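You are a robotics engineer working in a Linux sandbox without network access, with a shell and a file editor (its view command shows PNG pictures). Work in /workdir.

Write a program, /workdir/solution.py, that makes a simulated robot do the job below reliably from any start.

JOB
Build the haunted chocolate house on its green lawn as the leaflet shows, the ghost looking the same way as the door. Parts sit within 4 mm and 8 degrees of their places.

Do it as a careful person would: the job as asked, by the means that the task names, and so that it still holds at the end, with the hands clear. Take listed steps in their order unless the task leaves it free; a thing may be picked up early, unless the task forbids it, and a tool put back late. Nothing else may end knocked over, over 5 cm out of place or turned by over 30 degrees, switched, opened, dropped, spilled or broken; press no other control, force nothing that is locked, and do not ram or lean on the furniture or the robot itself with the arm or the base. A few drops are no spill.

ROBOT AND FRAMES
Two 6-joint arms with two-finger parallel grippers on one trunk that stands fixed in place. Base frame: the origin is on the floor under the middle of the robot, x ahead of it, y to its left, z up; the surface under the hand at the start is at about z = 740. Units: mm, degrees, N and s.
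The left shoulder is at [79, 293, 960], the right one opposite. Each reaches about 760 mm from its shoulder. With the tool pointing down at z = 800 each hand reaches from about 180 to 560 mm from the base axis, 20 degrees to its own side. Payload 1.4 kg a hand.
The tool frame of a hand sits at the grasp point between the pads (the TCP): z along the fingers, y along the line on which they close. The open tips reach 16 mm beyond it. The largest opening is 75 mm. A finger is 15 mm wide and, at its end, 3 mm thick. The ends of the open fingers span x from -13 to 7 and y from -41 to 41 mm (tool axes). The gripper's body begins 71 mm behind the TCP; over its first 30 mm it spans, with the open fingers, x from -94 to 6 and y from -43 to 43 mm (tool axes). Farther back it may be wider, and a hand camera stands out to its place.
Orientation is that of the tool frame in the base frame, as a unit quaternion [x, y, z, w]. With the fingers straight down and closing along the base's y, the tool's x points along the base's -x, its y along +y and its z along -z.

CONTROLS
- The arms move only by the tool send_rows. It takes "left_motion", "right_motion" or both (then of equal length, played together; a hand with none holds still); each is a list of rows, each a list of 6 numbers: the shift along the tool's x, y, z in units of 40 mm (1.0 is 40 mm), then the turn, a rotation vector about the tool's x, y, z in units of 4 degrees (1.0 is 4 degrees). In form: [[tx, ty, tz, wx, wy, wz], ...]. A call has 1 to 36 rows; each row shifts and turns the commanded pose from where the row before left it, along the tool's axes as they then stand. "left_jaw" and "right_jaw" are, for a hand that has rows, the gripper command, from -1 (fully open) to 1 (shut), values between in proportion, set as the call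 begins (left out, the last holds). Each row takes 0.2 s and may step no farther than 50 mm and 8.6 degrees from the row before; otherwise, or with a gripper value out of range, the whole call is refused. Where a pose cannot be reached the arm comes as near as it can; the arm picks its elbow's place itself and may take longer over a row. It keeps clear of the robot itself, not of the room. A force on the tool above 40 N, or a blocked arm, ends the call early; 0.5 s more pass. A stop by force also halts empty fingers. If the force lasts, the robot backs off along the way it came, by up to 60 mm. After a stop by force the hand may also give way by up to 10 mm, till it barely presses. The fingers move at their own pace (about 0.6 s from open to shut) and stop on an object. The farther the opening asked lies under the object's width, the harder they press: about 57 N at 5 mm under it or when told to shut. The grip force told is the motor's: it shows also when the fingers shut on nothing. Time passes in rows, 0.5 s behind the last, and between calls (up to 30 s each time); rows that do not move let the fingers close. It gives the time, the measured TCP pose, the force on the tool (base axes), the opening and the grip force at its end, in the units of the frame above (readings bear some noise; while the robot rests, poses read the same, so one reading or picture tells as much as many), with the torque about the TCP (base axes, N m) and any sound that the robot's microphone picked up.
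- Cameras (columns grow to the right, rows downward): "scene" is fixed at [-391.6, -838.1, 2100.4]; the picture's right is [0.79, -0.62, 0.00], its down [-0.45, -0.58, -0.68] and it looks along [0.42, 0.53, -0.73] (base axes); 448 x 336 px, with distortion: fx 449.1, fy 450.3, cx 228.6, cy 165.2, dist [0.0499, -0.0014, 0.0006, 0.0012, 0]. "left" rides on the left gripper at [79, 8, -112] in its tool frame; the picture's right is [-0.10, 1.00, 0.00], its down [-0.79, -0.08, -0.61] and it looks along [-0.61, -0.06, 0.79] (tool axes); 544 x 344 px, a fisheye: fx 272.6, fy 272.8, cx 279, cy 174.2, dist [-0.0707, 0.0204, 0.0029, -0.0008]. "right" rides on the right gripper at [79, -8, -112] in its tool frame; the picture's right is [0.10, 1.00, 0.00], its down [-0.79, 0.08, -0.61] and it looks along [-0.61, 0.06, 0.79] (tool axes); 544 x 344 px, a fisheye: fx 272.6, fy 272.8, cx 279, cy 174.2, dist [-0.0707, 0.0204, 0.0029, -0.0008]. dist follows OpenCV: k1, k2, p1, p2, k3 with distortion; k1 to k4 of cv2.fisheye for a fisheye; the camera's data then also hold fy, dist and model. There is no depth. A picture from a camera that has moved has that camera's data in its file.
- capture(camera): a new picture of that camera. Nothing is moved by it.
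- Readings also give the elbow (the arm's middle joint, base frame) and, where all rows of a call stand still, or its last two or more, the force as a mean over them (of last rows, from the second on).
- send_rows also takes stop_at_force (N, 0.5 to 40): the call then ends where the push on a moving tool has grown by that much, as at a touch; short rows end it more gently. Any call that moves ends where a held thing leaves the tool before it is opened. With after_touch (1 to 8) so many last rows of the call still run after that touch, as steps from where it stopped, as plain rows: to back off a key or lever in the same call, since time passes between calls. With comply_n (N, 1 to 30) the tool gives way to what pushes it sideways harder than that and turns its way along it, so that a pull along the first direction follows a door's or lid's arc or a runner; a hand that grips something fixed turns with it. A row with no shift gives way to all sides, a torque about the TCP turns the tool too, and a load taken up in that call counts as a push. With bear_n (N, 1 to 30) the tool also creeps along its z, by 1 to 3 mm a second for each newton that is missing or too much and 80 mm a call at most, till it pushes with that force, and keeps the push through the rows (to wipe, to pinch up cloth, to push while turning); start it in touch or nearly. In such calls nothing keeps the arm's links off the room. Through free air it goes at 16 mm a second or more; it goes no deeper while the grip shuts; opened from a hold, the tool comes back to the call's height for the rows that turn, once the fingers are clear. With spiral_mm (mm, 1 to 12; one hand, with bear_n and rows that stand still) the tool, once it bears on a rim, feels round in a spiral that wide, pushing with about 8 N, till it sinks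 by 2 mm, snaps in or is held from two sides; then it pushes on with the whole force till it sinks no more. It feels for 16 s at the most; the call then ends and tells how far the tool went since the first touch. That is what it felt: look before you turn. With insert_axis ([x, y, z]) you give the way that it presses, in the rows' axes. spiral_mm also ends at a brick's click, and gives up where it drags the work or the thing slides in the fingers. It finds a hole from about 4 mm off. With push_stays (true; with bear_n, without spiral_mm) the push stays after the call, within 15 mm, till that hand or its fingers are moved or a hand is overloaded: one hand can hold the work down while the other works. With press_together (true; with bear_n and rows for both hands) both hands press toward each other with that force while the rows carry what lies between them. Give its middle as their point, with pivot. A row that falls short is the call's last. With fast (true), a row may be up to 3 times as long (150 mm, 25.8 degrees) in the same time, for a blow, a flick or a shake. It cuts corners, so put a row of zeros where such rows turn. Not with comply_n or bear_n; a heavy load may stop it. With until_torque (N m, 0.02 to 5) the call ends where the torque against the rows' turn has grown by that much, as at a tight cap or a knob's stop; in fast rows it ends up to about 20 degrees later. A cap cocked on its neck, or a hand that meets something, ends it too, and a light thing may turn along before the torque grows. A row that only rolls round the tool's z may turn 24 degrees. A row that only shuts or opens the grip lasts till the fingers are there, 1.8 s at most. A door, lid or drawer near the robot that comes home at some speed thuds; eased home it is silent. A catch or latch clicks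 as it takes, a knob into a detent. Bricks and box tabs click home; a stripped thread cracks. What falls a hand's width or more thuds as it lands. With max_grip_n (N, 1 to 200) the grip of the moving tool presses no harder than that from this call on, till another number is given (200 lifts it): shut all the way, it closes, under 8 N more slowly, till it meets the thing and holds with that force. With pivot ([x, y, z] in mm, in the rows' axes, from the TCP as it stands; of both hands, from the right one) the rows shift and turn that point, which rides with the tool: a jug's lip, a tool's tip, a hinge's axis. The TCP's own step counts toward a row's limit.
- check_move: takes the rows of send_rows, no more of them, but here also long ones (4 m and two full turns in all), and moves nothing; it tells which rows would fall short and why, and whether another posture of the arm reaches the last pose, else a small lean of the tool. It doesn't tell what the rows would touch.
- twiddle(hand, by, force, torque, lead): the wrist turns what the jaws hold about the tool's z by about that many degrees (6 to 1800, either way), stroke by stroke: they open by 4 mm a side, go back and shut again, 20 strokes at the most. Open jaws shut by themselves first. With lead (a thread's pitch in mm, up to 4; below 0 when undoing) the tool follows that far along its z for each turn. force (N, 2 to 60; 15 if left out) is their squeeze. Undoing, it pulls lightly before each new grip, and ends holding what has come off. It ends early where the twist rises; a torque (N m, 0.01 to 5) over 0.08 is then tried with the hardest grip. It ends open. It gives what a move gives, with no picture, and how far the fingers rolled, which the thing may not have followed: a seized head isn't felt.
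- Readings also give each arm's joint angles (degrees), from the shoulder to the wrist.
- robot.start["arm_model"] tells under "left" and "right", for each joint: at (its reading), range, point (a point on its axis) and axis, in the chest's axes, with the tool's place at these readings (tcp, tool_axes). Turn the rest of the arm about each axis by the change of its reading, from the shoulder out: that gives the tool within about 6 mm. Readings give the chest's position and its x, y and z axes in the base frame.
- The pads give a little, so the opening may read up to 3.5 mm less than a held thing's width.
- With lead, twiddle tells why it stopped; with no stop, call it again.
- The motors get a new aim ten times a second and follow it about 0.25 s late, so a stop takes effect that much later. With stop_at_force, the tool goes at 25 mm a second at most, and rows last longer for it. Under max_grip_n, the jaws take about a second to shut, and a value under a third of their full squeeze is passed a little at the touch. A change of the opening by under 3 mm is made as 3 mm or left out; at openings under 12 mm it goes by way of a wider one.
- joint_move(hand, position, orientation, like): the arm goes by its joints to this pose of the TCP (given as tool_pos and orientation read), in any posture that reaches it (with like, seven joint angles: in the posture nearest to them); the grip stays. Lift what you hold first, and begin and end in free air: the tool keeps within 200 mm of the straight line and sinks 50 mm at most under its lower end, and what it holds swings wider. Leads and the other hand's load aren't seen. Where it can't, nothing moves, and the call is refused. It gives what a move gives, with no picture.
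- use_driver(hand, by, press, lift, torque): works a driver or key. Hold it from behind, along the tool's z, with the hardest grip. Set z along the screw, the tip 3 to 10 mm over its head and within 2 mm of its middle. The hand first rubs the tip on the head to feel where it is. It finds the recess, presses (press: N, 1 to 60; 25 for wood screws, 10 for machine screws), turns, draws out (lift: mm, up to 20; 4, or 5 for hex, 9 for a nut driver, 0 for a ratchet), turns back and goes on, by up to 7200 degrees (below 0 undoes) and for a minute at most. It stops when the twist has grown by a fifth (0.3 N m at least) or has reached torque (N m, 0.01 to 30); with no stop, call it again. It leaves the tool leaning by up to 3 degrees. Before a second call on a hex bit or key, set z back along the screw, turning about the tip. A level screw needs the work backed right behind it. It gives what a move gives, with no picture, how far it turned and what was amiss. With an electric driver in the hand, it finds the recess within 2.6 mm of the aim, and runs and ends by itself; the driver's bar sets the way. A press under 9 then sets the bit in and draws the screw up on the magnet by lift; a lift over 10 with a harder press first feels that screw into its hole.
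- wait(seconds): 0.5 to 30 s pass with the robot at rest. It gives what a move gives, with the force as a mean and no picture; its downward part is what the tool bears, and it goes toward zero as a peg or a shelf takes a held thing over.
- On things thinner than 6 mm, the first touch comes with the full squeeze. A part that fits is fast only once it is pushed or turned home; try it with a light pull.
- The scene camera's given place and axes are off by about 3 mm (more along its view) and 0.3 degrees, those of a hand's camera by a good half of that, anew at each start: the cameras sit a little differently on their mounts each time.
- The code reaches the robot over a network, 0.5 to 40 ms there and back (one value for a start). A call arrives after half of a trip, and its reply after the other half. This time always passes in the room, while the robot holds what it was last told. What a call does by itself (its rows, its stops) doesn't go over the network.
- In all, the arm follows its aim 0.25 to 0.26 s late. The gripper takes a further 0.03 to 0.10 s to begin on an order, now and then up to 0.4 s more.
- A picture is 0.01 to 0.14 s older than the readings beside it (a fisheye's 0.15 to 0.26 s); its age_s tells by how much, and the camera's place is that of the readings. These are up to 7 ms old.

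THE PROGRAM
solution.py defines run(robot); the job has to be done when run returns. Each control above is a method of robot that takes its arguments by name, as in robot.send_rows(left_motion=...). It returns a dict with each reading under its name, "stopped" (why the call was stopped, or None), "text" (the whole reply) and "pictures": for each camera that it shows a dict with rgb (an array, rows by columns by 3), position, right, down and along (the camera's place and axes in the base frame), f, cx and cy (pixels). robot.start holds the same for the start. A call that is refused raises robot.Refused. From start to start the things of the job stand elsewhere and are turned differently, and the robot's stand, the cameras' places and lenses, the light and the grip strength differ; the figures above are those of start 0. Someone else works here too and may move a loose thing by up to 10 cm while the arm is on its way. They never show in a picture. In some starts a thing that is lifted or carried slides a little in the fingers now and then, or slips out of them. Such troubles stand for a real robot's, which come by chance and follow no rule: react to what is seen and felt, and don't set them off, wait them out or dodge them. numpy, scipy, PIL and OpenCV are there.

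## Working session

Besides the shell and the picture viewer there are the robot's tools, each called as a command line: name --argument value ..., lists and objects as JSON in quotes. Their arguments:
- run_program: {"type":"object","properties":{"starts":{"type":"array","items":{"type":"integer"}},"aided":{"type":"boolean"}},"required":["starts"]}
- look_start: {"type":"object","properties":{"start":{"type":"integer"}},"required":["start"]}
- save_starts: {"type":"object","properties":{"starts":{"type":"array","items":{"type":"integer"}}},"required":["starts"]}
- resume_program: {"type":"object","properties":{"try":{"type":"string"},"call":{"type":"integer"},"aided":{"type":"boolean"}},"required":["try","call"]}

Start 0 reads:
t: 0.0
left_tool_pos: [349.4, 185.0, 958.2]
left_orientation: [0.002, 1.0, 0.001, 0.002]
left_contact_force: [0.8, 0.6, 0.3]
left_wrist_torque: [-0.01, 0.0, 0.0]
left_finger_gap: 75.0
left_grip_force: 0.0
left_joint angles: [19.1, 17.6, 0.0, 89.1, 73.2, 90.2, 19.0]
left_elbow: [153.9, 267.1, 1212.1]
right_tool_pos: [323.6, -84.6, 958.5]
right_orientation: [-0.002, 1.0, -0.001, 0.002]
right_contact_force: [0.3, 0.9, -0.4]
right_wrist_torque: [0.03, -0.02, -0.03]
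right_finger_gap: 75.0
right_grip_force: 0.0
right_joint angles: [35.1, 23.0, 0.0, 81.7, 75.2, 90.2, 35.0]
right_elbow: [160.9, -229.0, 1203.1]
chest position: [0.1, -0.1, 959.9]
chest axes: [[1.0, -0.0002, 0.0], [0.0002, 1.0, 0.0], [0.0, 0.0, 1.0]]
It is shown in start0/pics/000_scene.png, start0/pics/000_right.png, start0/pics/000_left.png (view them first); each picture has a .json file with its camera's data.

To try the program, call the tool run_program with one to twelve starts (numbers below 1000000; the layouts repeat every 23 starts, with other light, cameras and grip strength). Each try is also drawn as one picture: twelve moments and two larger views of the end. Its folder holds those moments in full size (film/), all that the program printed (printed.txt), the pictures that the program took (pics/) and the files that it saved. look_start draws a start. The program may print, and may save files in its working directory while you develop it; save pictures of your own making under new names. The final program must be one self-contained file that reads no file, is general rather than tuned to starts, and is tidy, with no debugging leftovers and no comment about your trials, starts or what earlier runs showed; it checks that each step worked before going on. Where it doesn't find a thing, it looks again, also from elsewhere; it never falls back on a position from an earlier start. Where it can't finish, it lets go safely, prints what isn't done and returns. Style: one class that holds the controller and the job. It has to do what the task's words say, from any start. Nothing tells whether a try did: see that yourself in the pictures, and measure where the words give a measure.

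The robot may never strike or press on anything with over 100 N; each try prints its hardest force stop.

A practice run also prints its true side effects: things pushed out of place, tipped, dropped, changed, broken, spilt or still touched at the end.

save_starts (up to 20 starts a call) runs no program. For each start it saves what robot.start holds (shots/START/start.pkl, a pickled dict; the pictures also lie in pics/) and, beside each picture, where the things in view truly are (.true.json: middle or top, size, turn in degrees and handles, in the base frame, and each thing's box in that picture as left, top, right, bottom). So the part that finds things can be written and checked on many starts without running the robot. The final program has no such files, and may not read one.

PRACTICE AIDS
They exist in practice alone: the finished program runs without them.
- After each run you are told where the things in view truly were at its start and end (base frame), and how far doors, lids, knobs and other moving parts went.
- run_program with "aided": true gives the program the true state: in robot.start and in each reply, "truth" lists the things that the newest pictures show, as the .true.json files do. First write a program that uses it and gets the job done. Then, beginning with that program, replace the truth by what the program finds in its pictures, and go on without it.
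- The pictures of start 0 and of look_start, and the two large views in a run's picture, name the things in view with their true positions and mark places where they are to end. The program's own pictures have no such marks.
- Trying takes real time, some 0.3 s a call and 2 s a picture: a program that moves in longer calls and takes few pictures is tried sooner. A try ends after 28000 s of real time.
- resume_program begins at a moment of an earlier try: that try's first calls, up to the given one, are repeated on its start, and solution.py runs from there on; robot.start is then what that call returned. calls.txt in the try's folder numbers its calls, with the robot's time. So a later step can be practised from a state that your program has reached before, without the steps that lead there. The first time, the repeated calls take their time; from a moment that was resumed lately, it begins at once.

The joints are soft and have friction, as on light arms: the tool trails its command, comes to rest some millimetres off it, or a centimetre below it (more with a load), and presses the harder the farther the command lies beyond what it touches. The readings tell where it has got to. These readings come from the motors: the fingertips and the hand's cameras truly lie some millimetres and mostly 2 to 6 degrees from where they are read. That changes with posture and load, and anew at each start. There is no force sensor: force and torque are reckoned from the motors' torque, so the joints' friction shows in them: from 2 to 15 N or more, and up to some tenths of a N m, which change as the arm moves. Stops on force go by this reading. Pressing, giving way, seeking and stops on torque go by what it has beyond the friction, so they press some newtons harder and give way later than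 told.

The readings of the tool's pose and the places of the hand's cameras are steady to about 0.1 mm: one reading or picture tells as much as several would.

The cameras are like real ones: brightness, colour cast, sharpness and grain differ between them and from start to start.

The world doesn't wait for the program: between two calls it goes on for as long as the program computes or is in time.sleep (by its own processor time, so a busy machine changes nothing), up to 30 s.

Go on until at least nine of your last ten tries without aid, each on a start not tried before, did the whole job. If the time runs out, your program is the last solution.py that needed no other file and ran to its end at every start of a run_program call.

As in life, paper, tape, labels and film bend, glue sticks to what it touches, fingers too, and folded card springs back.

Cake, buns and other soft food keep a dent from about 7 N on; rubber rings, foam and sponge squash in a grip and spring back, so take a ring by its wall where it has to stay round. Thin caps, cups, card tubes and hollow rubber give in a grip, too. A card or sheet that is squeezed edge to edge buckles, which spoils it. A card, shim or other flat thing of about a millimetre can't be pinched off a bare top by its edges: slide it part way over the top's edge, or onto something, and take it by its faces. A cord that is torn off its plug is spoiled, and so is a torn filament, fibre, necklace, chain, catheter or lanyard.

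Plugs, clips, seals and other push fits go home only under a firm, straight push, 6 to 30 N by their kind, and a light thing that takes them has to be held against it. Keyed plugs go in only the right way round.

```bash
cd /workdir; ls -laR . | head -50; cat start0/pics/*.json; nproc; free -g; python3 -c "import cv2, numpy, scipy; print(cv2.__version__, numpy.__version__, scipy.__version__)"; pip list 2>/dev/null
```

```text
.:
total 16
drwxr-xr-x  4 agent agent 4096 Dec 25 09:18 .
drwxr-xr-x 22 root  root  4096 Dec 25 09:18 ..
drwxr-xr-x  2 agent agent 4096 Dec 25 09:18 pics
drwxr-xr-x  3 agent agent 4096 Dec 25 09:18 start0

./pics:
total 8
drwxr-xr-x 2 agent agent 4096 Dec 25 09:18 .
drwxr-xr-x 4 agent agent 4096 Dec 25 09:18 ..

./start0:
total 12
drwxr-xr-x 3 agent agent 4096 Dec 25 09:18 .
drwxr-xr-x 4 agent agent 4096 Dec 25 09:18 ..
drwxr-xr-x 2 agent agent 4096 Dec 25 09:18 pics

./start0/pics:
total 784
drwxr-xr-x 2 agent agent   4096 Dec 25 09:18 .
drwxr-xr-x 3 agent agent   4096 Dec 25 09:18 ..
-rw-r--r-- 1 agent agent    274 Jan  1  1970 000_left.json
-rw-r--r-- 1 agent agent 264354 Jan  1  1970 000_left.png
-rw-r--r-- 1 agent agent    273 Jan  1  1970 000_right.json
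-rw-r--r-- 1 agent agent 239305 Jan  1  1970 000_right.png
-rw-r--r-- 1 agent agent    275 Jan  1  1970 000_scene.json
-rw-r--r-- 1 agent agent 272887 Jan  1  1970 000_scene.png
{"position": [269.3, 194.8, 1071.1], "right": [0.1014, 0.9948, 0.0036], "down": [0.7844, -0.0821, 0.6148], "along": [0.6119, -0.0595, -0.7887], "f": 272.6, "cx": 279.0, "cy": 174.2, "fy": 272.8, "dist": [-0.0707, 0.0204, 0.0029, -0.0008], "model": "fisheye", "age_s": 0.225}{"position": [244.8, -92.2, 1070.8], "right": [-0.0994, 0.9951, -0.0012], "down": [0.7844, 0.079, 0.6152], "along": [0.6123, 0.0602, -0.7884], "f": 272.6, "cx": 279.0, "cy": 174.2, "fy": 272.8, "dist": [-0.0707, 0.0204, 0.0029, -0.0008], "model": "fisheye", "age_s": 0.242}{"position": [-391.6, -838.1, 2100.4], "right": [0.7871, -0.6168, 0.0], "down": [-0.4528, -0.5779, -0.679], "along": [0.4188, 0.5344, -0.7342], "f": 449.1, "cx": 228.6, "cy": 165.2, "fy": 450.3, "dist": [0.0499, -0.0014, 0.0006, 0.0012, 0], "model": "radial", "age_s": 0.117}2
               total        used        free      shared  buff/cache   available
Mem:               3           0           3           0           0           3
Swap:              0           0           0
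4.12.0 2.3.5 1.16.1
```

View /workdir/start0/pics/000_scene.png

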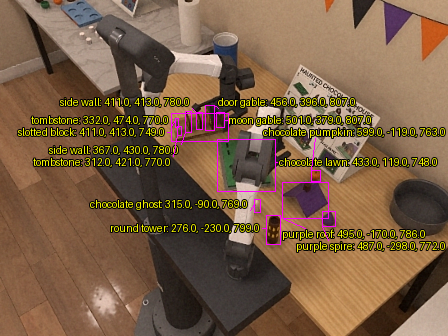

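View /workdir/start0/pics/000_right.png

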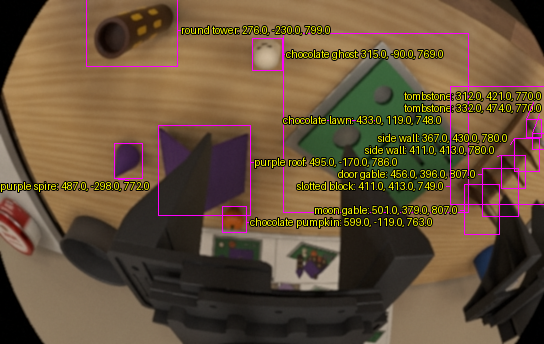

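View /workdir/start0/pics/000_left.png

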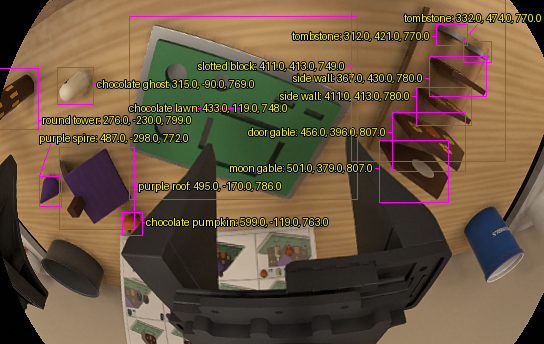

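save_starts --starts '[0,1,2,3,4,5,6,7,8,9,10,11]'

```text
shots/0: start.pkl, pics/000_scene.true.json, pics/000_right.true.json, pics/000_left.true.json
shots/1: start.pkl, pics/000_scene.true.json, pics/000_right.true.json, pics/000_left.true.json
shots/2: start.pkl, pics/000_scene.true.json, pics/000_right.true.json, pics/000_left.true.json
shots/3: start.pkl, pics/000_scene.true.json, pics/000_right.true.json, pics/000_left.true.json
shots/4: start.pkl, pics/000_scene.true.json, pics/000_right.true.json, pics/000_left.true.json
shots/5: start.pkl, pics/000_scene.true.json, pics/000_right.true.json, pics/000_left.true.json
shots/6: start.pkl, pics/000_scene.true.json, pics/000_right.true.json, pics/000_left.true.json
shots/7: start.pkl, pics/000_scene.true.json, pics/000_right.true.json, pics/000_left.true.json
shots/8: start.pkl, pics/000_scene.true.json, pics/000_right.true.json, pics/000_left.true.json
shots/9: start.pkl, pics/000_scene.true.json, pics/000_right.true.json, pics/000_left.true.json
shots/10: start.pkl, pics/000_scene.true.json, pics/000_right.true.json, pics/000_left.true.json
shots/11: start.pkl, pics/000_scene.true.json, pics/000_right.true.json, pics/000_left.true.json
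```

look_start --start 1

```text
t: 0.0
left_tool_pos: [269.0, 448.9, 1013.1]
left_orientation: [-0.001, 1.0, 0.003, 0.002]
left_contact_force: [0.2, -0.2, -0.5]
left_wrist_torque: [0.01, 0.02, 0.02]
left_finger_gap: 74.9
left_grip_force: 0.1
left_joint angles: [-30.4, 4.7, 0.0, 92.1, 82.8, 90.3, -30.2]
left_elbow: [96.0, 321.0, 1223.1]
right_tool_pos: [249.5, -470.8, 1013.7]
right_orientation: [0.001, 1.0, -0.005, 0.0]
right_contact_force: [0.3, 0.4, 0.5]
right_wrist_torque: [-0.02, 0.01, 0.02]
right_finger_gap: 74.9
right_grip_force: 0.0
right_joint angles: [-35.8, 3.8, 0.0, 93.0, 82.8, 90.5, -35.7]
right_elbow: [90.1, -322.2, 1223.0]
chest position: [0.1, -0.0, 960.0]
chest axes: [[1.0, -0.0002, 0.0], [0.0002, 1.0, 0.0], [0.0, 0.0, 1.0]]
pictures: runs/002_start1/pics/000_scene.png, runs/002_start1/pics/000_right.png, runs/002_start1/pics/000_left.png
```

```bash
cd /workdir; ls -R shots/0 runs; for f in shots/0/pics/*.true.json; do echo $f; cat $f; echo; done; python3 -c "
import pickle
d=pickle.load(open('shots/0/start.pkl','rb'))
for k,v in d.items():
    if k=='pictures':
        for c,p in v.items():
            print(c,{a:(b if a!='rgb' else b.shape) for a,b in p.items()})
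    else: print(k,repr(v))
"
```

```text
runs:
002_start1

runs/002_start1:
pics

runs/002_start1/pics:
000_left.json
000_left.png
000_right.json
000_right.png
000_scene.json
000_scene.png

shots/0:
pics
start.pkl

shots/0/pics:
000_left.json
000_left.png
000_left.true.json
000_right.json
000_right.png
000_right.true.json
000_scene.json
000_scene.png
000_scene.true.json
shots/0/pics/000_left.true.json
{"time_s": 0.0, "things": [{"name": "chocolate lawn", "centre": [433.0, 119.0, 748.0], "size": [280.0, 200.0, 16.0], "yaw": -121.0, "tilt": 0, "foot_top_z": [740.0, 756.0], "box": [129, 16, 357, 199]}, {"name": "moon gable", "centre": [501.0, 379.0, 807.0], "size": [110.0, 8.0, 118.0], "yaw": -111.0, "tilt": 0, "foot_top_z": [748.0, 866.0], "box": [379, 140, 448, 202]}, {"name": "door gable", "centre": [456.0, 396.0, 807.0], "size": [110.0, 11.0, 118.0], "yaw": -111.0, "tilt": 0, "foot_top_z": [748.0, 866.0], "box": [392, 112, 465, 171]}, {"name": "purple roof", "centre": [495.0, -170.0, 786.0], "size": [136.0, 112.0, 92.0], "yaw": -90.0, "tilt": 0, "foot_top_z": [740.0, 832.0], "box": [59, 147, 134, 229]}, {"name": "side wall", "centre": [411.0, 413.0, 780.0], "size": [72.0, 8.0, 64.0], "yaw": -111.0, "tilt": 0, "foot_top_z": [748.0, 812.0], "box": [416, 87, 471, 125]}, {"name": "side wall", "centre": [367.0, 430.0, 780.0], "size": [72.0, 8.0, 64.0], "yaw": -111.0, "tilt": 0, "foot_top_z": [748.0, 812.0], "box": [429, 56, 486, 96]}, {"name": "round tower", "centre": [276.0, -230.0, 799.0], "size": [40.0, 40.0, 118.0], "yaw": 180.0, "tilt": 0, "foot_top_z": [740.0, 858.0], "box": [-11, 68, 38, 129]}, {"name": "purple spire", "centre": [487.0, -298.0, 772.0], "size": [46.0, 46.0, 65.0], "yaw": 147.0, "tilt": 0, "foot_top_z": [740.0, 805.0], "box": [39, 176, 61, 206]}, {"name":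 "tombstone", "centre": [332.0, 474.0, 770.0], "size": [30.0, 8.0, 44.0], "yaw": -111.0, "tilt": 0, "foot_top_z": [748.0, 792.0], "box": [463, 41, 491, 62]}, {"name": "tombstone", "centre": [312.0, 421.0, 770.0], "size": [30.0, 8.0, 44.0], "yaw": -111.0, "tilt": 0, "foot_top_z": [748.0, 792.0], "box": [436, 24, 467, 45]}, {"name": "chocolate ghost", "centre": [315.0, -90.0, 769.0], "size": [34.0, 34.0, 58.0], "yaw": -75.0, "tilt": 0, "foot_top_z": [740.0, 798.0], "box": [57, 67, 93, 104]}, {"name": "chocolate pumpkin", "centre": [599.0, -119.0, 763.0], "size": [40.0, 40.0, 46.0], "yaw": -41.0, "tilt": 0, "foot_top_z": [740.0, 786.0], "box": [122, 212, 142, 235]}, {"name": "slotted block", "centre": [411.0, 413.0, 749.0], "size": [130.0, 230.0, 18.0], "yaw": -111.0, "tilt": 0, "foot_top_z": [740.0, 758.0], "box": [351, -9, 505, 161]}]}
shots/0/pics/000_right.true.json
{"time_s": 0.0, "things": [{"name": "chocolate lawn", "centre": [433.0, 119.0, 748.0], "size": [280.0, 200.0, 16.0], "yaw": -121.0, "tilt": 0, "foot_top_z": [740.0, 756.0], "box": [283, 33, 468, 212]}, {"name": "moon gable", "centre": [501.0, 379.0, 807.0], "size": [110.0, 8.0, 118.0], "yaw": -111.0, "tilt": 0, "foot_top_z": [748.0, 866.0], "box": [464, 184, 499, 234]}, {"name": "door gable", "centre": [456.0, 396.0, 807.0], "size": [110.0, 11.0, 118.0], "yaw": -111.0, "tilt": 0, "foot_top_z": [748.0, 866.0], "box": [482, 168, 518, 216]}, {"name": "purple roof", "centre": [495.0, -170.0, 786.0], "size": [136.0, 112.0, 92.0], "yaw": -90.0, "tilt": 0, "foot_top_z": [740.0, 832.0], "box": [158, 125, 250, 215]}, {"name": "side wall", "centre": [411.0, 413.0, 780.0], "size": [72.0, 8.0, 64.0], "yaw": -111.0, "tilt": 0, "foot_top_z": [748.0, 812.0], "box": [501, 155, 525, 188]}, {"name": "side wall", "centre": [367.0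, 430.0, 780.0], "size": [72.0, 8.0, 64.0], "yaw": -111.0, "tilt": 0, "foot_top_z": [748.0, 812.0], "box": [514, 138, 539, 171]}, {"name": "round tower", "centre": [276.0, -230.0, 799.0], "size": [40.0, 40.0, 118.0], "yaw": 180.0, "tilt": 0, "foot_top_z": [740.0, 858.0], "box": [86, -1, 177, 66]}, {"name": "purple spire", "centre": [487.0, -298.0, 772.0], "size": [46.0, 46.0, 65.0], "yaw": 147.0, "tilt": 0, "foot_top_z": [740.0, 805.0], "box": [114, 143, 142, 178]}, {"name": "tombstone", "centre": [332.0, 474.0, 770.0], "size": [30.0, 8.0, 44.0], "yaw": -111.0, "tilt": 0, "foot_top_z": [748.0, 792.0], "box": [532, 133, 546, 149]}, {"name": "tombstone", "centre": [312.0, 421.0, 770.0], "size": [30.0, 8.0, 44.0], "yaw": -111.0, "tilt": 0, "foot_top_z": [748.0, 792.0], "box": [526, 119, 541, 137]}, {"name": "chocolate ghost", "centre": [315.0, -90.0, 769.0], "size": [34.0, 34.0, 58.0], "yaw": -75.0, "tilt": 0, "foot_top_z": [740.0, 798.0], "box": [252, 38, 282, 70]}, {"name": "chocolate pumpkin", "centre": [599.0, -119.0, 763.0], "size": [40.0, 40.0, 46.0], "yaw": -41.0, "tilt": 0, "foot_top_z": [740.0, 786.0], "box": [222, 206, 246, 232]}, {"name": "slotted block", "centre": [411.0, 413.0, 749.0], "size": [130.0, 230.0, 18.0], "yaw": -111.0, "tilt": 0, "foot_top_z": [740.0, 758.0], "box": [450, 86, 544, 204]}]}
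shots/0/pics/000_scene.true.json
{"time_s": 0.0, "things": [{"name": "chocolate lawn", "centre": [433.0, 119.0, 748.0], "size": [280.0, 200.0, 16.0], "yaw": -121.0, "tilt": 0, "foot_top_z": [740.0, 756.0], "box": [217, 139, 275, 191]}, {"name": "moon gable", "centre": [501.0, 379.0, 807.0], "size": [110.0, 8.0, 118.0], "yaw": -111.0, "tilt": 0, "foot_top_z": [748.0, 866.0], "box": [216, 112, 224, 127]}, {"name": "door gable", "centre": [456.0, 396.0, 807.0], "size": [110.0, 11.0, 118.0], "yaw": -111.0, "tilt": 0, "foot_top_z": [748.0, 866.0], "box": [205, 105, 214, 130]}, {"name": "purple roof", "centre": [495.0, -170.0, 786.0], "size": [136.0, 112.0, 92.0], "yaw": -90.0, "tilt": 0, "foot_top_z": [740.0, 832.0], "box": [282, 182, 328, 218]}, {"name": "side wall", "centre": [411.0, 413.0, 780.0], "size": [72.0, 8.0, 64.0], "yaw": -111.0, "tilt": 0, "foot_top_z": [748.0, 812.0], "box": [196, 112, 202, 129]}, {"name": "side wall", "centre": [367.0, 430.0, 780.0], "size": [72.0, 8.0, 64.0], "yaw": -111.0, "tilt": 0, "foot_top_z": [748.0, 812.0], "box": [185, 111, 191, 132]}, {"name": "round tower", "centre": [276.0, -230.0, 799.0], "size": [40.0, 40.0, 118.0], "yaw": 180.0, "tilt": 0, "foot_top_z": [740.0, 858.0], "box": [266, 215, 280, 244]}, {"name": "purple spire", "centre": [487.0, -298.0, 772.0], "size": [46.0, 46.0, 65.0], "yaw": 147.0, "tilt": 0, "foot_top_z": [740.0, 805.0], "box": [322, 211, 335, 226]}, {"name": "tombstone", "centre": [332.0, 474.0, 770.0], "size": [30.0, 8.0, 44.0], "yaw": -111.0, "tilt": 0, "foot_top_z": [748.0, 792.0], "box": [175, 118, 178, 127]}, {"name": "tombstone", "centre": [312.0, 421.0, 770.0], "size": [30.0, 8.0, 44.0], "yaw": -111.0, "tilt": 0, "foot_top_z": [748.0, 792.0], "box": [177, 126, 181, 135]}, {"name": "chocolate ghost", "centre":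 [315.0, -90.0, 769.0], "size": [34.0, 34.0, 58.0], "yaw": -75.0, "tilt": 0, "foot_top_z": [740.0, 798.0], "box": [254, 199, 260, 212]}, {"name": "chocolate pumpkin", "centre": [599.0, -119.0, 763.0], "size": [40.0, 40.0, 46.0], "yaw": -41.0, "tilt": 0, "foot_top_z": [740.0, 786.0], "box": [311, 170, 320, 181]}, {"name": "slotted block", "centre": [411.0, 413.0, 749.0], "size": [130.0, 230.0, 18.0], "yaw": -111.0, "tilt": 0, "foot_top_z": [740.0, 758.0], "box": [171, 113, 228, 141]}]}
stopped None
text 't: 0.0\nleft_tool_pos: [349.4, 185.0, 958.2]\nleft_orientation: [0.002, 1.0, 0.001, 0.002]\nleft_contact_force: [0.8, 0.6, 0.3]\nleft_wrist_torque: [-0.01, 0.0, 0.0]\nleft_finger_gap: 75.0\nleft_grip_force: 0.0\nleft_joint angles: [19.1, 17.6, 0.0, 89.1, 73.2, 90.2, 19.0]\nleft_elbow: [153.9, 267.1, 1212.1]\nright_tool_pos: [323.6, -84.6, 958.5]\nright_orientation: [-0.002, 1.0, -0.001, 0.002]\nright_contact_force: [0.3, 0.9, -0.4]\nright_wrist_torque: [0.03, -0.02, -0.03]\nright_finger_gap: 75.0\nright_grip_force: 0.0\nright_joint angles: [35.1, 23.0, 0.0, 81.7, 75.2, 90.2, 35.0]\nright_elbow: [160.9, -229.0, 1203.1]\nchest position: [0.1, -0.1, 959.9]\nchest axes: [[1.0, -0.0002, 0.0], [0.0002, 1.0, 0.0], [0.0, 0.0, 1.0]]'
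t 0.0
left_tool_pos [349.4, 185.0, 958.2]
left_orientation [0.002, 1.0, 0.001, 0.002]
left_contact_force [0.8, 0.6, 0.3]
left_wrist_torque [-0.01, 0.0, 0.0]
left_finger_gap 75.0
left_grip_force 0.0
left_joint angles [19.1, 17.6, 0.0, 89.1, 73.2, 90.2, 19.0]
left_elbow [153.9, 267.1, 1212.1]
right_tool_pos [323.6, -84.6, 958.5]
right_orientation [-0.002, 1.0, -0.001, 0.002]
right_contact_force [0.3, 0.9, -0.4]
right_wrist_torque [0.03, -0.02, -0.03]
right_finger_gap 75.0
right_grip_force 0.0
right_joint angles [35.1, 23.0, 0.0, 81.7, 75.2, 90.2, 35.0]
right_elbow [160.9, -229.0, 1203.1]
chest position [0.1, -0.1, 959.9]
chest axes [[1.0, -0.0002, 0.0], [0.0002, 1.0, 0.0], [0.0, 0.0, 1.0]]
scene {'position': array([-391.6, -838.1, 2100.4]), 'right': array([ 0.7871, -0.6168,  0.    ]), 'down': array([-0.4528, -0.5779, -0.679 ]), 'along': array([ 0.4188,  0.5344, -0.7342]), 'f': 449.1, 'cx': 228.6, 'cy': 165.2, 'fy': 450.3, 'dist': array([ 0.0499, -0.0014,  0.0006,  0.0012,  0.    ]), 'model': 'radial', 'age_s': 0.117, 'rgb': (336, 448, 3)}
right {'position': array([ 244.8,  -92.2, 1070.8]), 'right': array([-0.0994,  0.9951, -0.0012]), 'down': array([0.7844, 0.079 , 0.6152]), 'along': array([ 0.6123,  0.0602, -0.7884]), 'f': 272.6, 'cx': 279.0, 'cy': 174.2, 'fy': 272.8, 'dist': array([-0.0707,  0.0204,  0.0029, -0.0008]), 'model': 'fisheye', 'age_s': 0.242, 'rgb': (344, 544, 3)}
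left {'position': array([ 269.3,  194.8, 1071.1]), 'right': array([0.1014, 0.9948, 0.0036]), 'down': array([ 0.7844, -0.0821,  0.6148]), 'along': array([ 0.6119, -0.0595, -0.7887]), 'f': 272.6, 'cx': 279.0, 'cy': 174.2, 'fy': 272.8, 'dist': array([-0.0707,  0.0204,  0.0029, -0.0008]), 'model': 'fisheye', 'age_s': 0.225, 'rgb': (344, 544, 3)}
arm_model {'left': {'at': [19.13, 17.6, 0.0, 89.06, 73.18, 90.17, 18.97], 'range': [[-148.0, 173.0], [-88.0, 118.0], [0.0, 0.0], [2.0, 175.0], [-88.0, 88.0], [2.0, 178.0], [-118.0, 118.0]], 'point': [[60.0, 300.0, -40.9], [78.9, 293.4, 0.0], [78.9, 293.4, 0.0], [154.3, 267.3, 251.6], [392.3, 184.7, 238.9], [429.8, 171.7, 165.0], [392.6, 184.7, 129.6]], 'axis': [[0.0, 0.0, -1.0], [0.3278, 0.9448, 0.0], [0.0, 0.0, 0.0], [0.3278, 0.9448, 0.0], [0.3278, 0.9448, 0.0], [0.9448, -0.3278, 0.0029], [-0.0038, -0.0019, 1.0]], 'slides': [False, False, False, False, False, False, False], 'tcp': [349.1, 185.1, -1.6], 'tool_axes': [[-1.0, 0.0028, -0.0038], [0.0028, 1.0, 0.0019], [0.0038, 0.0019, -1.0]]}, 'right': {'at': [35.12, 23.0, 0.0, 81.68, 75.21, 90.22, 34.96], 'range': [[-148.0, 173.0], [-88.0, 118.0], [0.0, 0.0], [2.0, 175.0], [-88.0, 88.0], [2.0, 178.0], [-118.0, 118.0]], 'point': [[60.0, -300.0, -40.9], [76.3, -288.5, 0.0], [76.3, -288.5, 0.0], [160.7, -229.1, 243.0], [367.0, -84.0, 238.9], [399.5, -61.2, 165.0], [367.3, -84.0, 129.6]], 'axis': [[0.0, 0.0, 1.0], [-0.5753, 0.8179, 0.0], [0.0, 0.0, 0.0], [-0.5753, 0.8179, 0.0], [-0.5753, 0.8179, 0.0], [-0.8179, -0.5753, -0.0018], [0.0037, -0.0021, -1.0]], 'slides': [False, False, False, False, False, False, False], 'tcp': [323.8, -84.4, -1.5], 'tool_axes': [[-1.0, -0.0028, -0.0037], [-0.0028, 1.0, -0.0021], [0.0037, -0.0021, -1.0]]}}
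```

View /workdir/runs/002_start1/pics/000_scene.png

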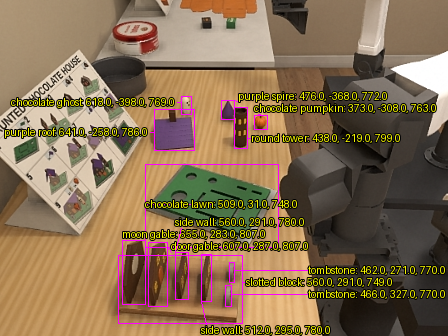

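save_starts --starts '[12,13,14,15,16,17,18,19,20,21,22]'

```text
shots/12: start.pkl, pics/000_scene.true.json, pics/000_right.true.json, pics/000_left.true.json
shots/13: start.pkl, pics/000_scene.true.json, pics/000_right.true.json, pics/000_left.true.json
shots/14: start.pkl, pics/000_scene.true.json, pics/000_right.true.json, pics/000_left.true.json
shots/15: start.pkl, pics/000_scene.true.json, pics/000_right.true.json, pics/000_left.true.json
shots/16: start.pkl, pics/000_scene.true.json, pics/000_right.true.json, pics/000_left.true.json
shots/17: start.pkl, pics/000_scene.true.json, pics/000_right.true.json, pics/000_left.true.json
shots/18: start.pkl, pics/000_scene.true.json, pics/000_right.true.json, pics/000_left.true.json
shots/19: start.pkl, pics/000_scene.true.json, pics/000_right.true.json, pics/000_left.true.json
shots/20: start.pkl, pics/000_scene.true.json, pics/000_right.true.json, pics/000_left.true.json
shots/21: start.pkl, pics/000_scene.true.json, pics/000_right.true.json, pics/000_left.true.json
shots/22: start.pkl, pics/000_scene.true.json, pics/000_right.true.json, pics/000_left.true.json
```

```bash
cd /workdir; mkdir -p v; cat > montage.py <<'E'
import sys,pickle,numpy as np,cv2
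def mont(ims,cols,scale=1):
    ims=[cv2.resize(i,None,fx=scale,fy=scale,interpolation=cv2.INTER_CUBIC) for i in ims]
    h=max(i.shape[0] for i in ims);w=max(i.shape[1] for i in ims)
    rows=(len(ims)+cols-1)//cols
    o=np.zeros((rows*h,cols*w,3),np.uint8)
    for k,i in enumerate(ims):
        o[k//cols*h:k//cols*h+i.shape[0],k%cols*w:k%cols*w+i.shape[1]]=i
    return o
if __name__=='__main__':
    for name,r in (('a',range(0,12)),('b',range(12,23))):
        ims=[]
        for s in r:
            try: d=pickle.load(open(f'shots/{s}/start.pkl','rb'))
            except Exception as e: print(e);continue
            im=d['pictures']['scene']['rgb'][:,:,::-1].copy()
            cv2.putText(im,str(s),(5,20),0,0.7,(0,255,255),2)
            ims.append(im)
        if ims: cv2.imwrite(f'v/scene_{name}.png',mont(ims,4))
E
python3 montage.py
```

```text
(no output)
```

View /workdir/v/scene_a.png

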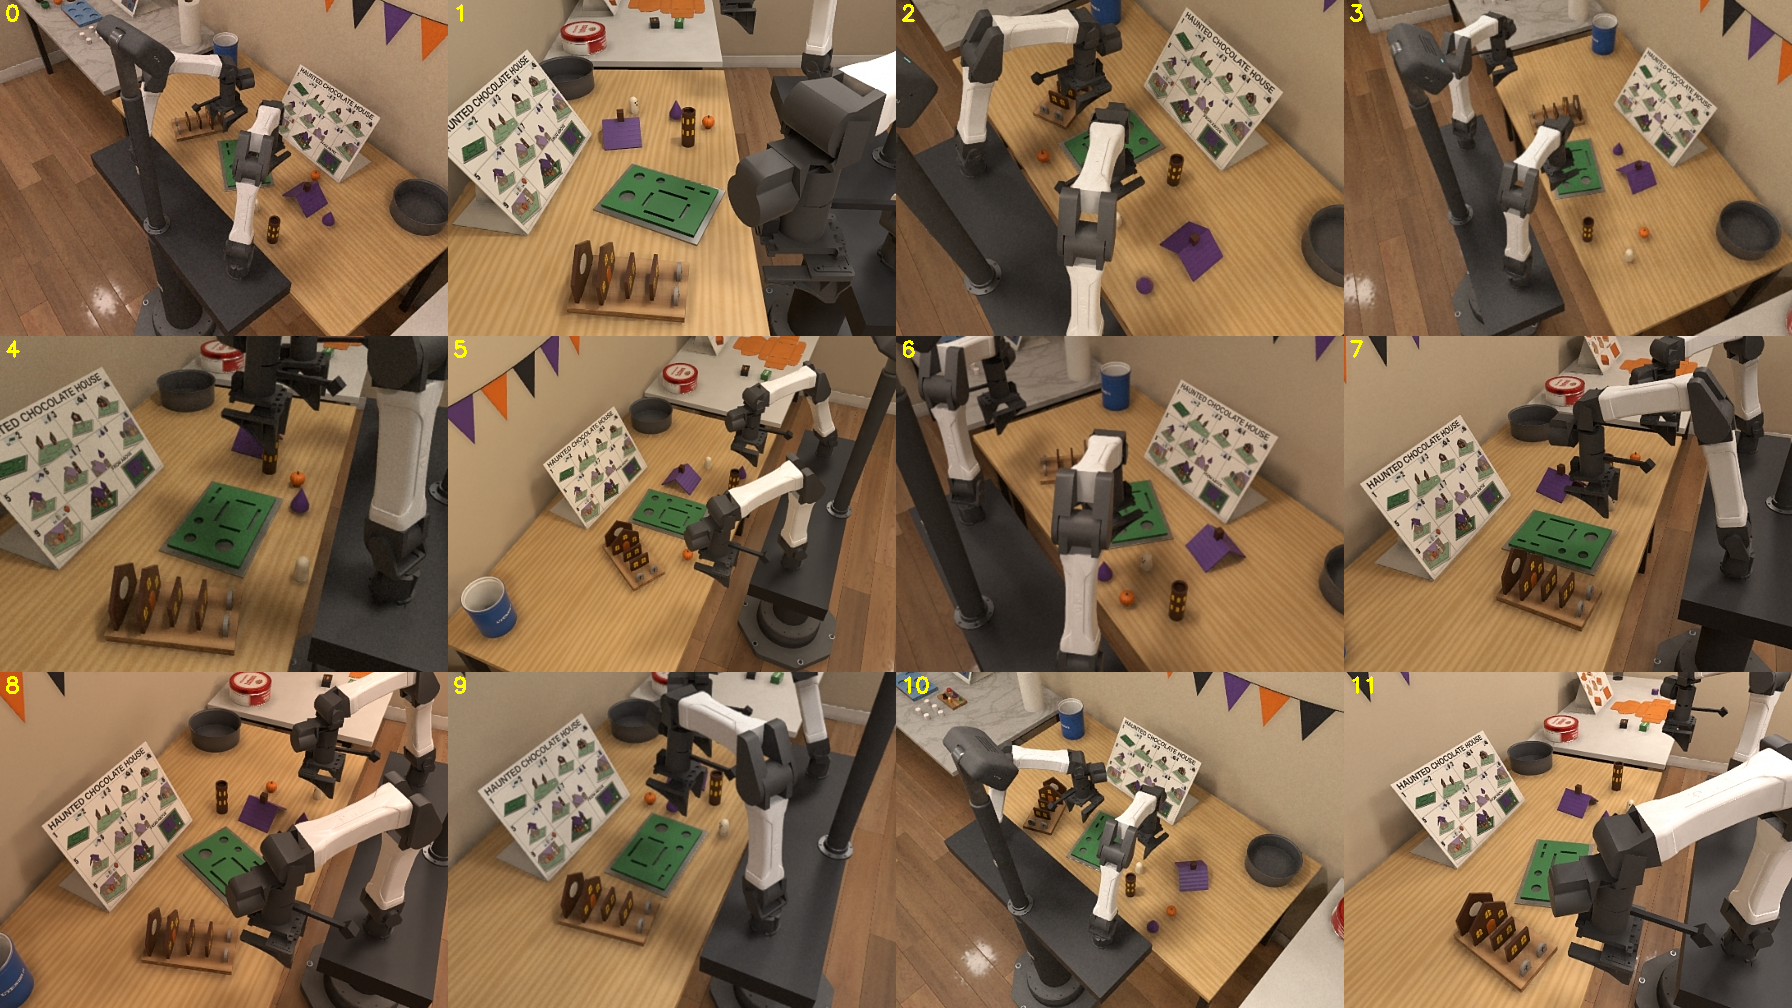

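```bash
cd /workdir; python3 montage.py; cat > truth.py <<'E'
import json,glob,pickle
def truth(s):
    out=[]
    for c in ('scene','left','right'):
        for t in json.load(open(f'shots/{s}/pics/000_{c}.true.json'))['things']:
            if not any(o['name']==t['name'] and o['centre']==t['centre'] for o in out): out.append(t)
    return out
if __name__=='__main__':
  names=set()
  for s in range(23):
    T=truth(s)
    d=pickle.load(open(f'shots/{s}/start.pkl','rb'))
    l=f'{s:2d} '
    for n in ('chocolate lawn','slotted block','purple roof','round tower','purple spire','chocolate ghost','chocolate pumpkin'):
        t=[t for t in T if t['name']==n]
        l+= n.split()[1][:4]+(' %4d %4d %4d | '%(*t[0]['centre'][:2],t[0]['yaw']) if t else ' -- | ')
    print(l, T[0]['foot_top_z'], d['left_tool_pos'],d['right_tool_pos'])
    for t in T: names.add((t['name'],tuple(t['size']),tuple(t['foot_top_z'])))
  for n in sorted(names): print(n)
E
python3 truth.py
```

```text
 0 lawn  433  119 -121 | bloc  411  413 -111 | roof  495 -170  -90 | towe  276 -230  180 | spir  487 -298  147 | ghos  315  -90  -75 | pump  599 -119  -41 |  [740.0, 756.0] [349.4, 185.0, 958.2] [323.6, -84.6, 958.5]
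 1 lawn  509   31  -24 | bloc  560  291  -95 | roof  641 -258  -81 | towe  438 -219   85 | spir  476 -368   88 | ghos  618 -398 -123 | pump  373 -308 -140 |  [740.0, 756.0] [269.0, 448.9, 1013.1] [249.5, -470.8, 1013.7]
 2 lawn  461  221   -1 | bloc  444  469  -62 | roof  448 -196  -85 | towe  544    9  -52 | spir  284 -206   41 | ghos  323  -12   73 | pump  256  294  -29 |  [740.0, 756.0] [367.5, 276.3, 958.5] [274.1, -12.3, 958.3]
 3 lawn  436  110 -103 | bloc  471  386  -97 | roof  646  -33  -87 | towe  351 -203  -11 | spir  638  110  101 | ghos  450 -334   75 | pump  543 -275 -124 |  [740.0, 756.0] [234.4, 496.0, 988.0] [262.5, -75.4, 982.3]
 4 lawn  413  122   87 | bloc  408  395  -78 | roof  446 -252  -98 | towe  374 -127   63 | spir  259   11   29 | ghos  211  226   -9 | pump  287  -85  117 |  [740.0, 756.0] [305.2, 134.2, 998.6] [259.6, -84.5, 993.8]
 5 lawn  551  160    1 | bloc -- | roof  581  -30   -5 | towe  361  -51 -122 | spir  358 -157 -109 | ghos  511 -162   69 | pump  409  333 -140 |  [740.0, 756.0] [212.3, 511.8, 992.9] [272.6, -17.6, 989.7]
 6 lawn  504  167 -112 | bloc  458  460 -116 | roof  612 -106  -10 | towe  383 -208 -131 | spir  297   -2  -16 | ghos  412  -41  -87 | pump  299 -108  160 |  [740.0, 756.0] [224.0, 505.0, 990.8] [271.8, -28.0, 958.8]
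 7 lawn  524  207  176 | bloc  473  420  -95 | roof  619  -49 -109 | towe  480 -112 -126 | spir  566 -317 -154 | ghos  432   12 -113 | pump  423 -295   93 |  [740.0, 756.0] [364.3, 282.4, 958.3] [266.7, -64.8, 990.8]
 8 lawn  497  182  -26 | bloc  479  469  -74 | roof  489  -72   81 | towe  624  -36 -171 | spir  351  -70  177 | ghos  346 -230  119 | pump  506 -198   51 |  [740.0, 756.0] [212.7, 514.3, 997.4] [270.1, -39.1, 958.7]
 9 lawn  418   98  -93 | bloc  440  348  -83 | roof  472 -254   14 | towe  342 -177  -23 | spir  453  -91  166 | ghos  267  -49  135 | pump  535  -89  116 |  [740.0, 756.0] [299.4, 149.0, 1014.3] [356.0, -171.5, 957.6]
10 lawn  404   48 -163 | bloc  346  340  -64 | roof  525 -323   49 | towe  302 -203   64 | spir  252 -362 -151 | ghos  398 -160  141 | pump  342 -373  132 |  [740.0, 756.0] [318.6, 98.6, 958.4] [352.1, -179.7, 958.3]
11 lawn  541  132  103 | bloc  566  409 -105 | roof  607 -231 -100 | towe  500 -407   11 | spir  472 -150  139 | ghos  407 -258 -157 | pump  398  -74 -116 |  [740.0, 756.0] [258.6, 464.1, 958.1] [261.9, -459.8, 957.0]
12 lawn  432  210   96 | bloc  451  513 -107 | roof  561  -23  178 | towe  548 -180  138 | spir  383 -167   11 | ghos  351    6   77 | pump  408  -80  128 |  [740.0, 756.0] [309.5, 245.5, 958.3] [273.5, -16.1, 958.3]
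13 lawn  563  252 -177 | bloc  546  477 -104 | roof  621  -31  103 | towe  555 -276  146 | spir  410  -57 -160 | ghos  458 -184 -177 | pump  391   46  -87 |  [740.0, 756.0] [367.3, 239.4, 958.6] [271.1, -34.9, 992.3]
14 lawn  497  115   99 | bloc  487  390  -87 | roof  518 -165  -89 | towe  513 -376  130 | spir  373  -95  169 | ghos  339   -2  170 | pump  400 -180 -100 |  [740.0, 756.0] [256.3, 463.2, 1018.1] [303.3, -140.5, 958.5]
15 lawn  428  184  176 | bloc  398  431  -98 | roof  499 -105 -172 | towe  329   20  155 | spir  653 -178 -122 | ghos  377 -102 -114 | pump  266  -78   44 |  [740.0, 756.0] [195.9, 522.0, 957.6] [303.2, -386.4, 955.8]
16 lawn  485   50 -175 | bloc  556  347 -120 | roof  620 -168   81 | towe  440 -162 -172 | spir  415 -317   14 | ghos  681   23 -167 | pump  525 -291   90 |  [740.0, 756.0] [313.5, 538.1, 958.2] [323.1, -83.3, 958.6]
17 lawn  563  106  175 | bloc  489  310  -86 | roof  728 -306 -101 | towe  476 -163 -144 | spir  352    8  167 | ghos  393 -191  -54 | pump  407  -64  -73 |  [740.0, 756.0] [258.2, 461.0, 1010.0] [356.2, -171.5, 958.4]
18 lawn  418  149  173 | bloc  483  391  -63 | roof  557 -290  166 | towe  406 -285 -116 | spir  570 -135  142 | ghos  294  -27   69 | pump  296 -102   30 |  [740.0, 756.0] [313.8, 113.8, 990.6] [321.5, -92.3, 958.3]
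19 lawn  455   56  -84 | bloc  445  288  -89 | roof  494 -213  163 | towe  311 -317  119 | spir  276  -82  -31 | ghos  383 -358   94 | pump  292   45  -41 |  [740.0, 756.0] [310.4, 122.4, 991.7] [296.9, -152.5, 990.7]
20 lawn  449   64   -8 | bloc  418  332  -69 | roof  475 -253 -152 | towe  327 -362 -107 | spir  385 -111 -153 | ghos  288 -115   87 | pump  238  121  -60 |  [740.0, 756.0] [320.5, 96.2, 958.4] [344.3, -192.8, 958.4]
21 lawn  544  170   -3 | bloc  512  403  -85 | roof  618 -101  -34 | towe  397 -365  -87 | spir  479 -142  112 | ghos  527   23 -113 | pump  700 -259  -53 |  [740.0, 756.0] [370.3, 223.5, 958.6] [273.8, -440.9, 1000.9]
22 lawn  476   77  108 | bloc  339  393 -100 | roof  500 -211  -92 | towe  377 -242  120 | spir  258  -60  -24 | ghos  290  274 -167 | pump  247   14 -115 |  [740.0, 756.0] [299.5, 149.7, 987.0] [302.2, -140.4, 1015.9]
('chocolate ghost', (34.0, 34.0, 58.0), (740.0, 798.0))
('chocolate lawn', (280.0, 200.0, 16.0), (740.0, 756.0))
('chocolate pumpkin', (40.0, 40.0, 46.0), (740.0, 786.0))
('door gable', (110.0, 11.0, 118.0), (748.0, 866.0))
('leaflet', (420.0, 193.0, 265.0), (740.0, 1005.0))
('moon gable', (110.0, 8.0, 118.0), (748.0, 866.0))
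('purple roof', (136.0, 112.0, 92.0), (740.0, 832.0))
('purple spire', (46.0, 46.0, 65.0), (740.0, 805.0))
('round tower', (40.0, 40.0, 118.0), (740.0, 858.0))
('side wall', (72.0, 8.0, 64.0), (748.0, 812.0))
('slotted block', (130.0, 230.0, 18.0), (740.0, 758.0))
('tombstone', (30.0, 8.0, 44.0), (748.0, 792.0))
```

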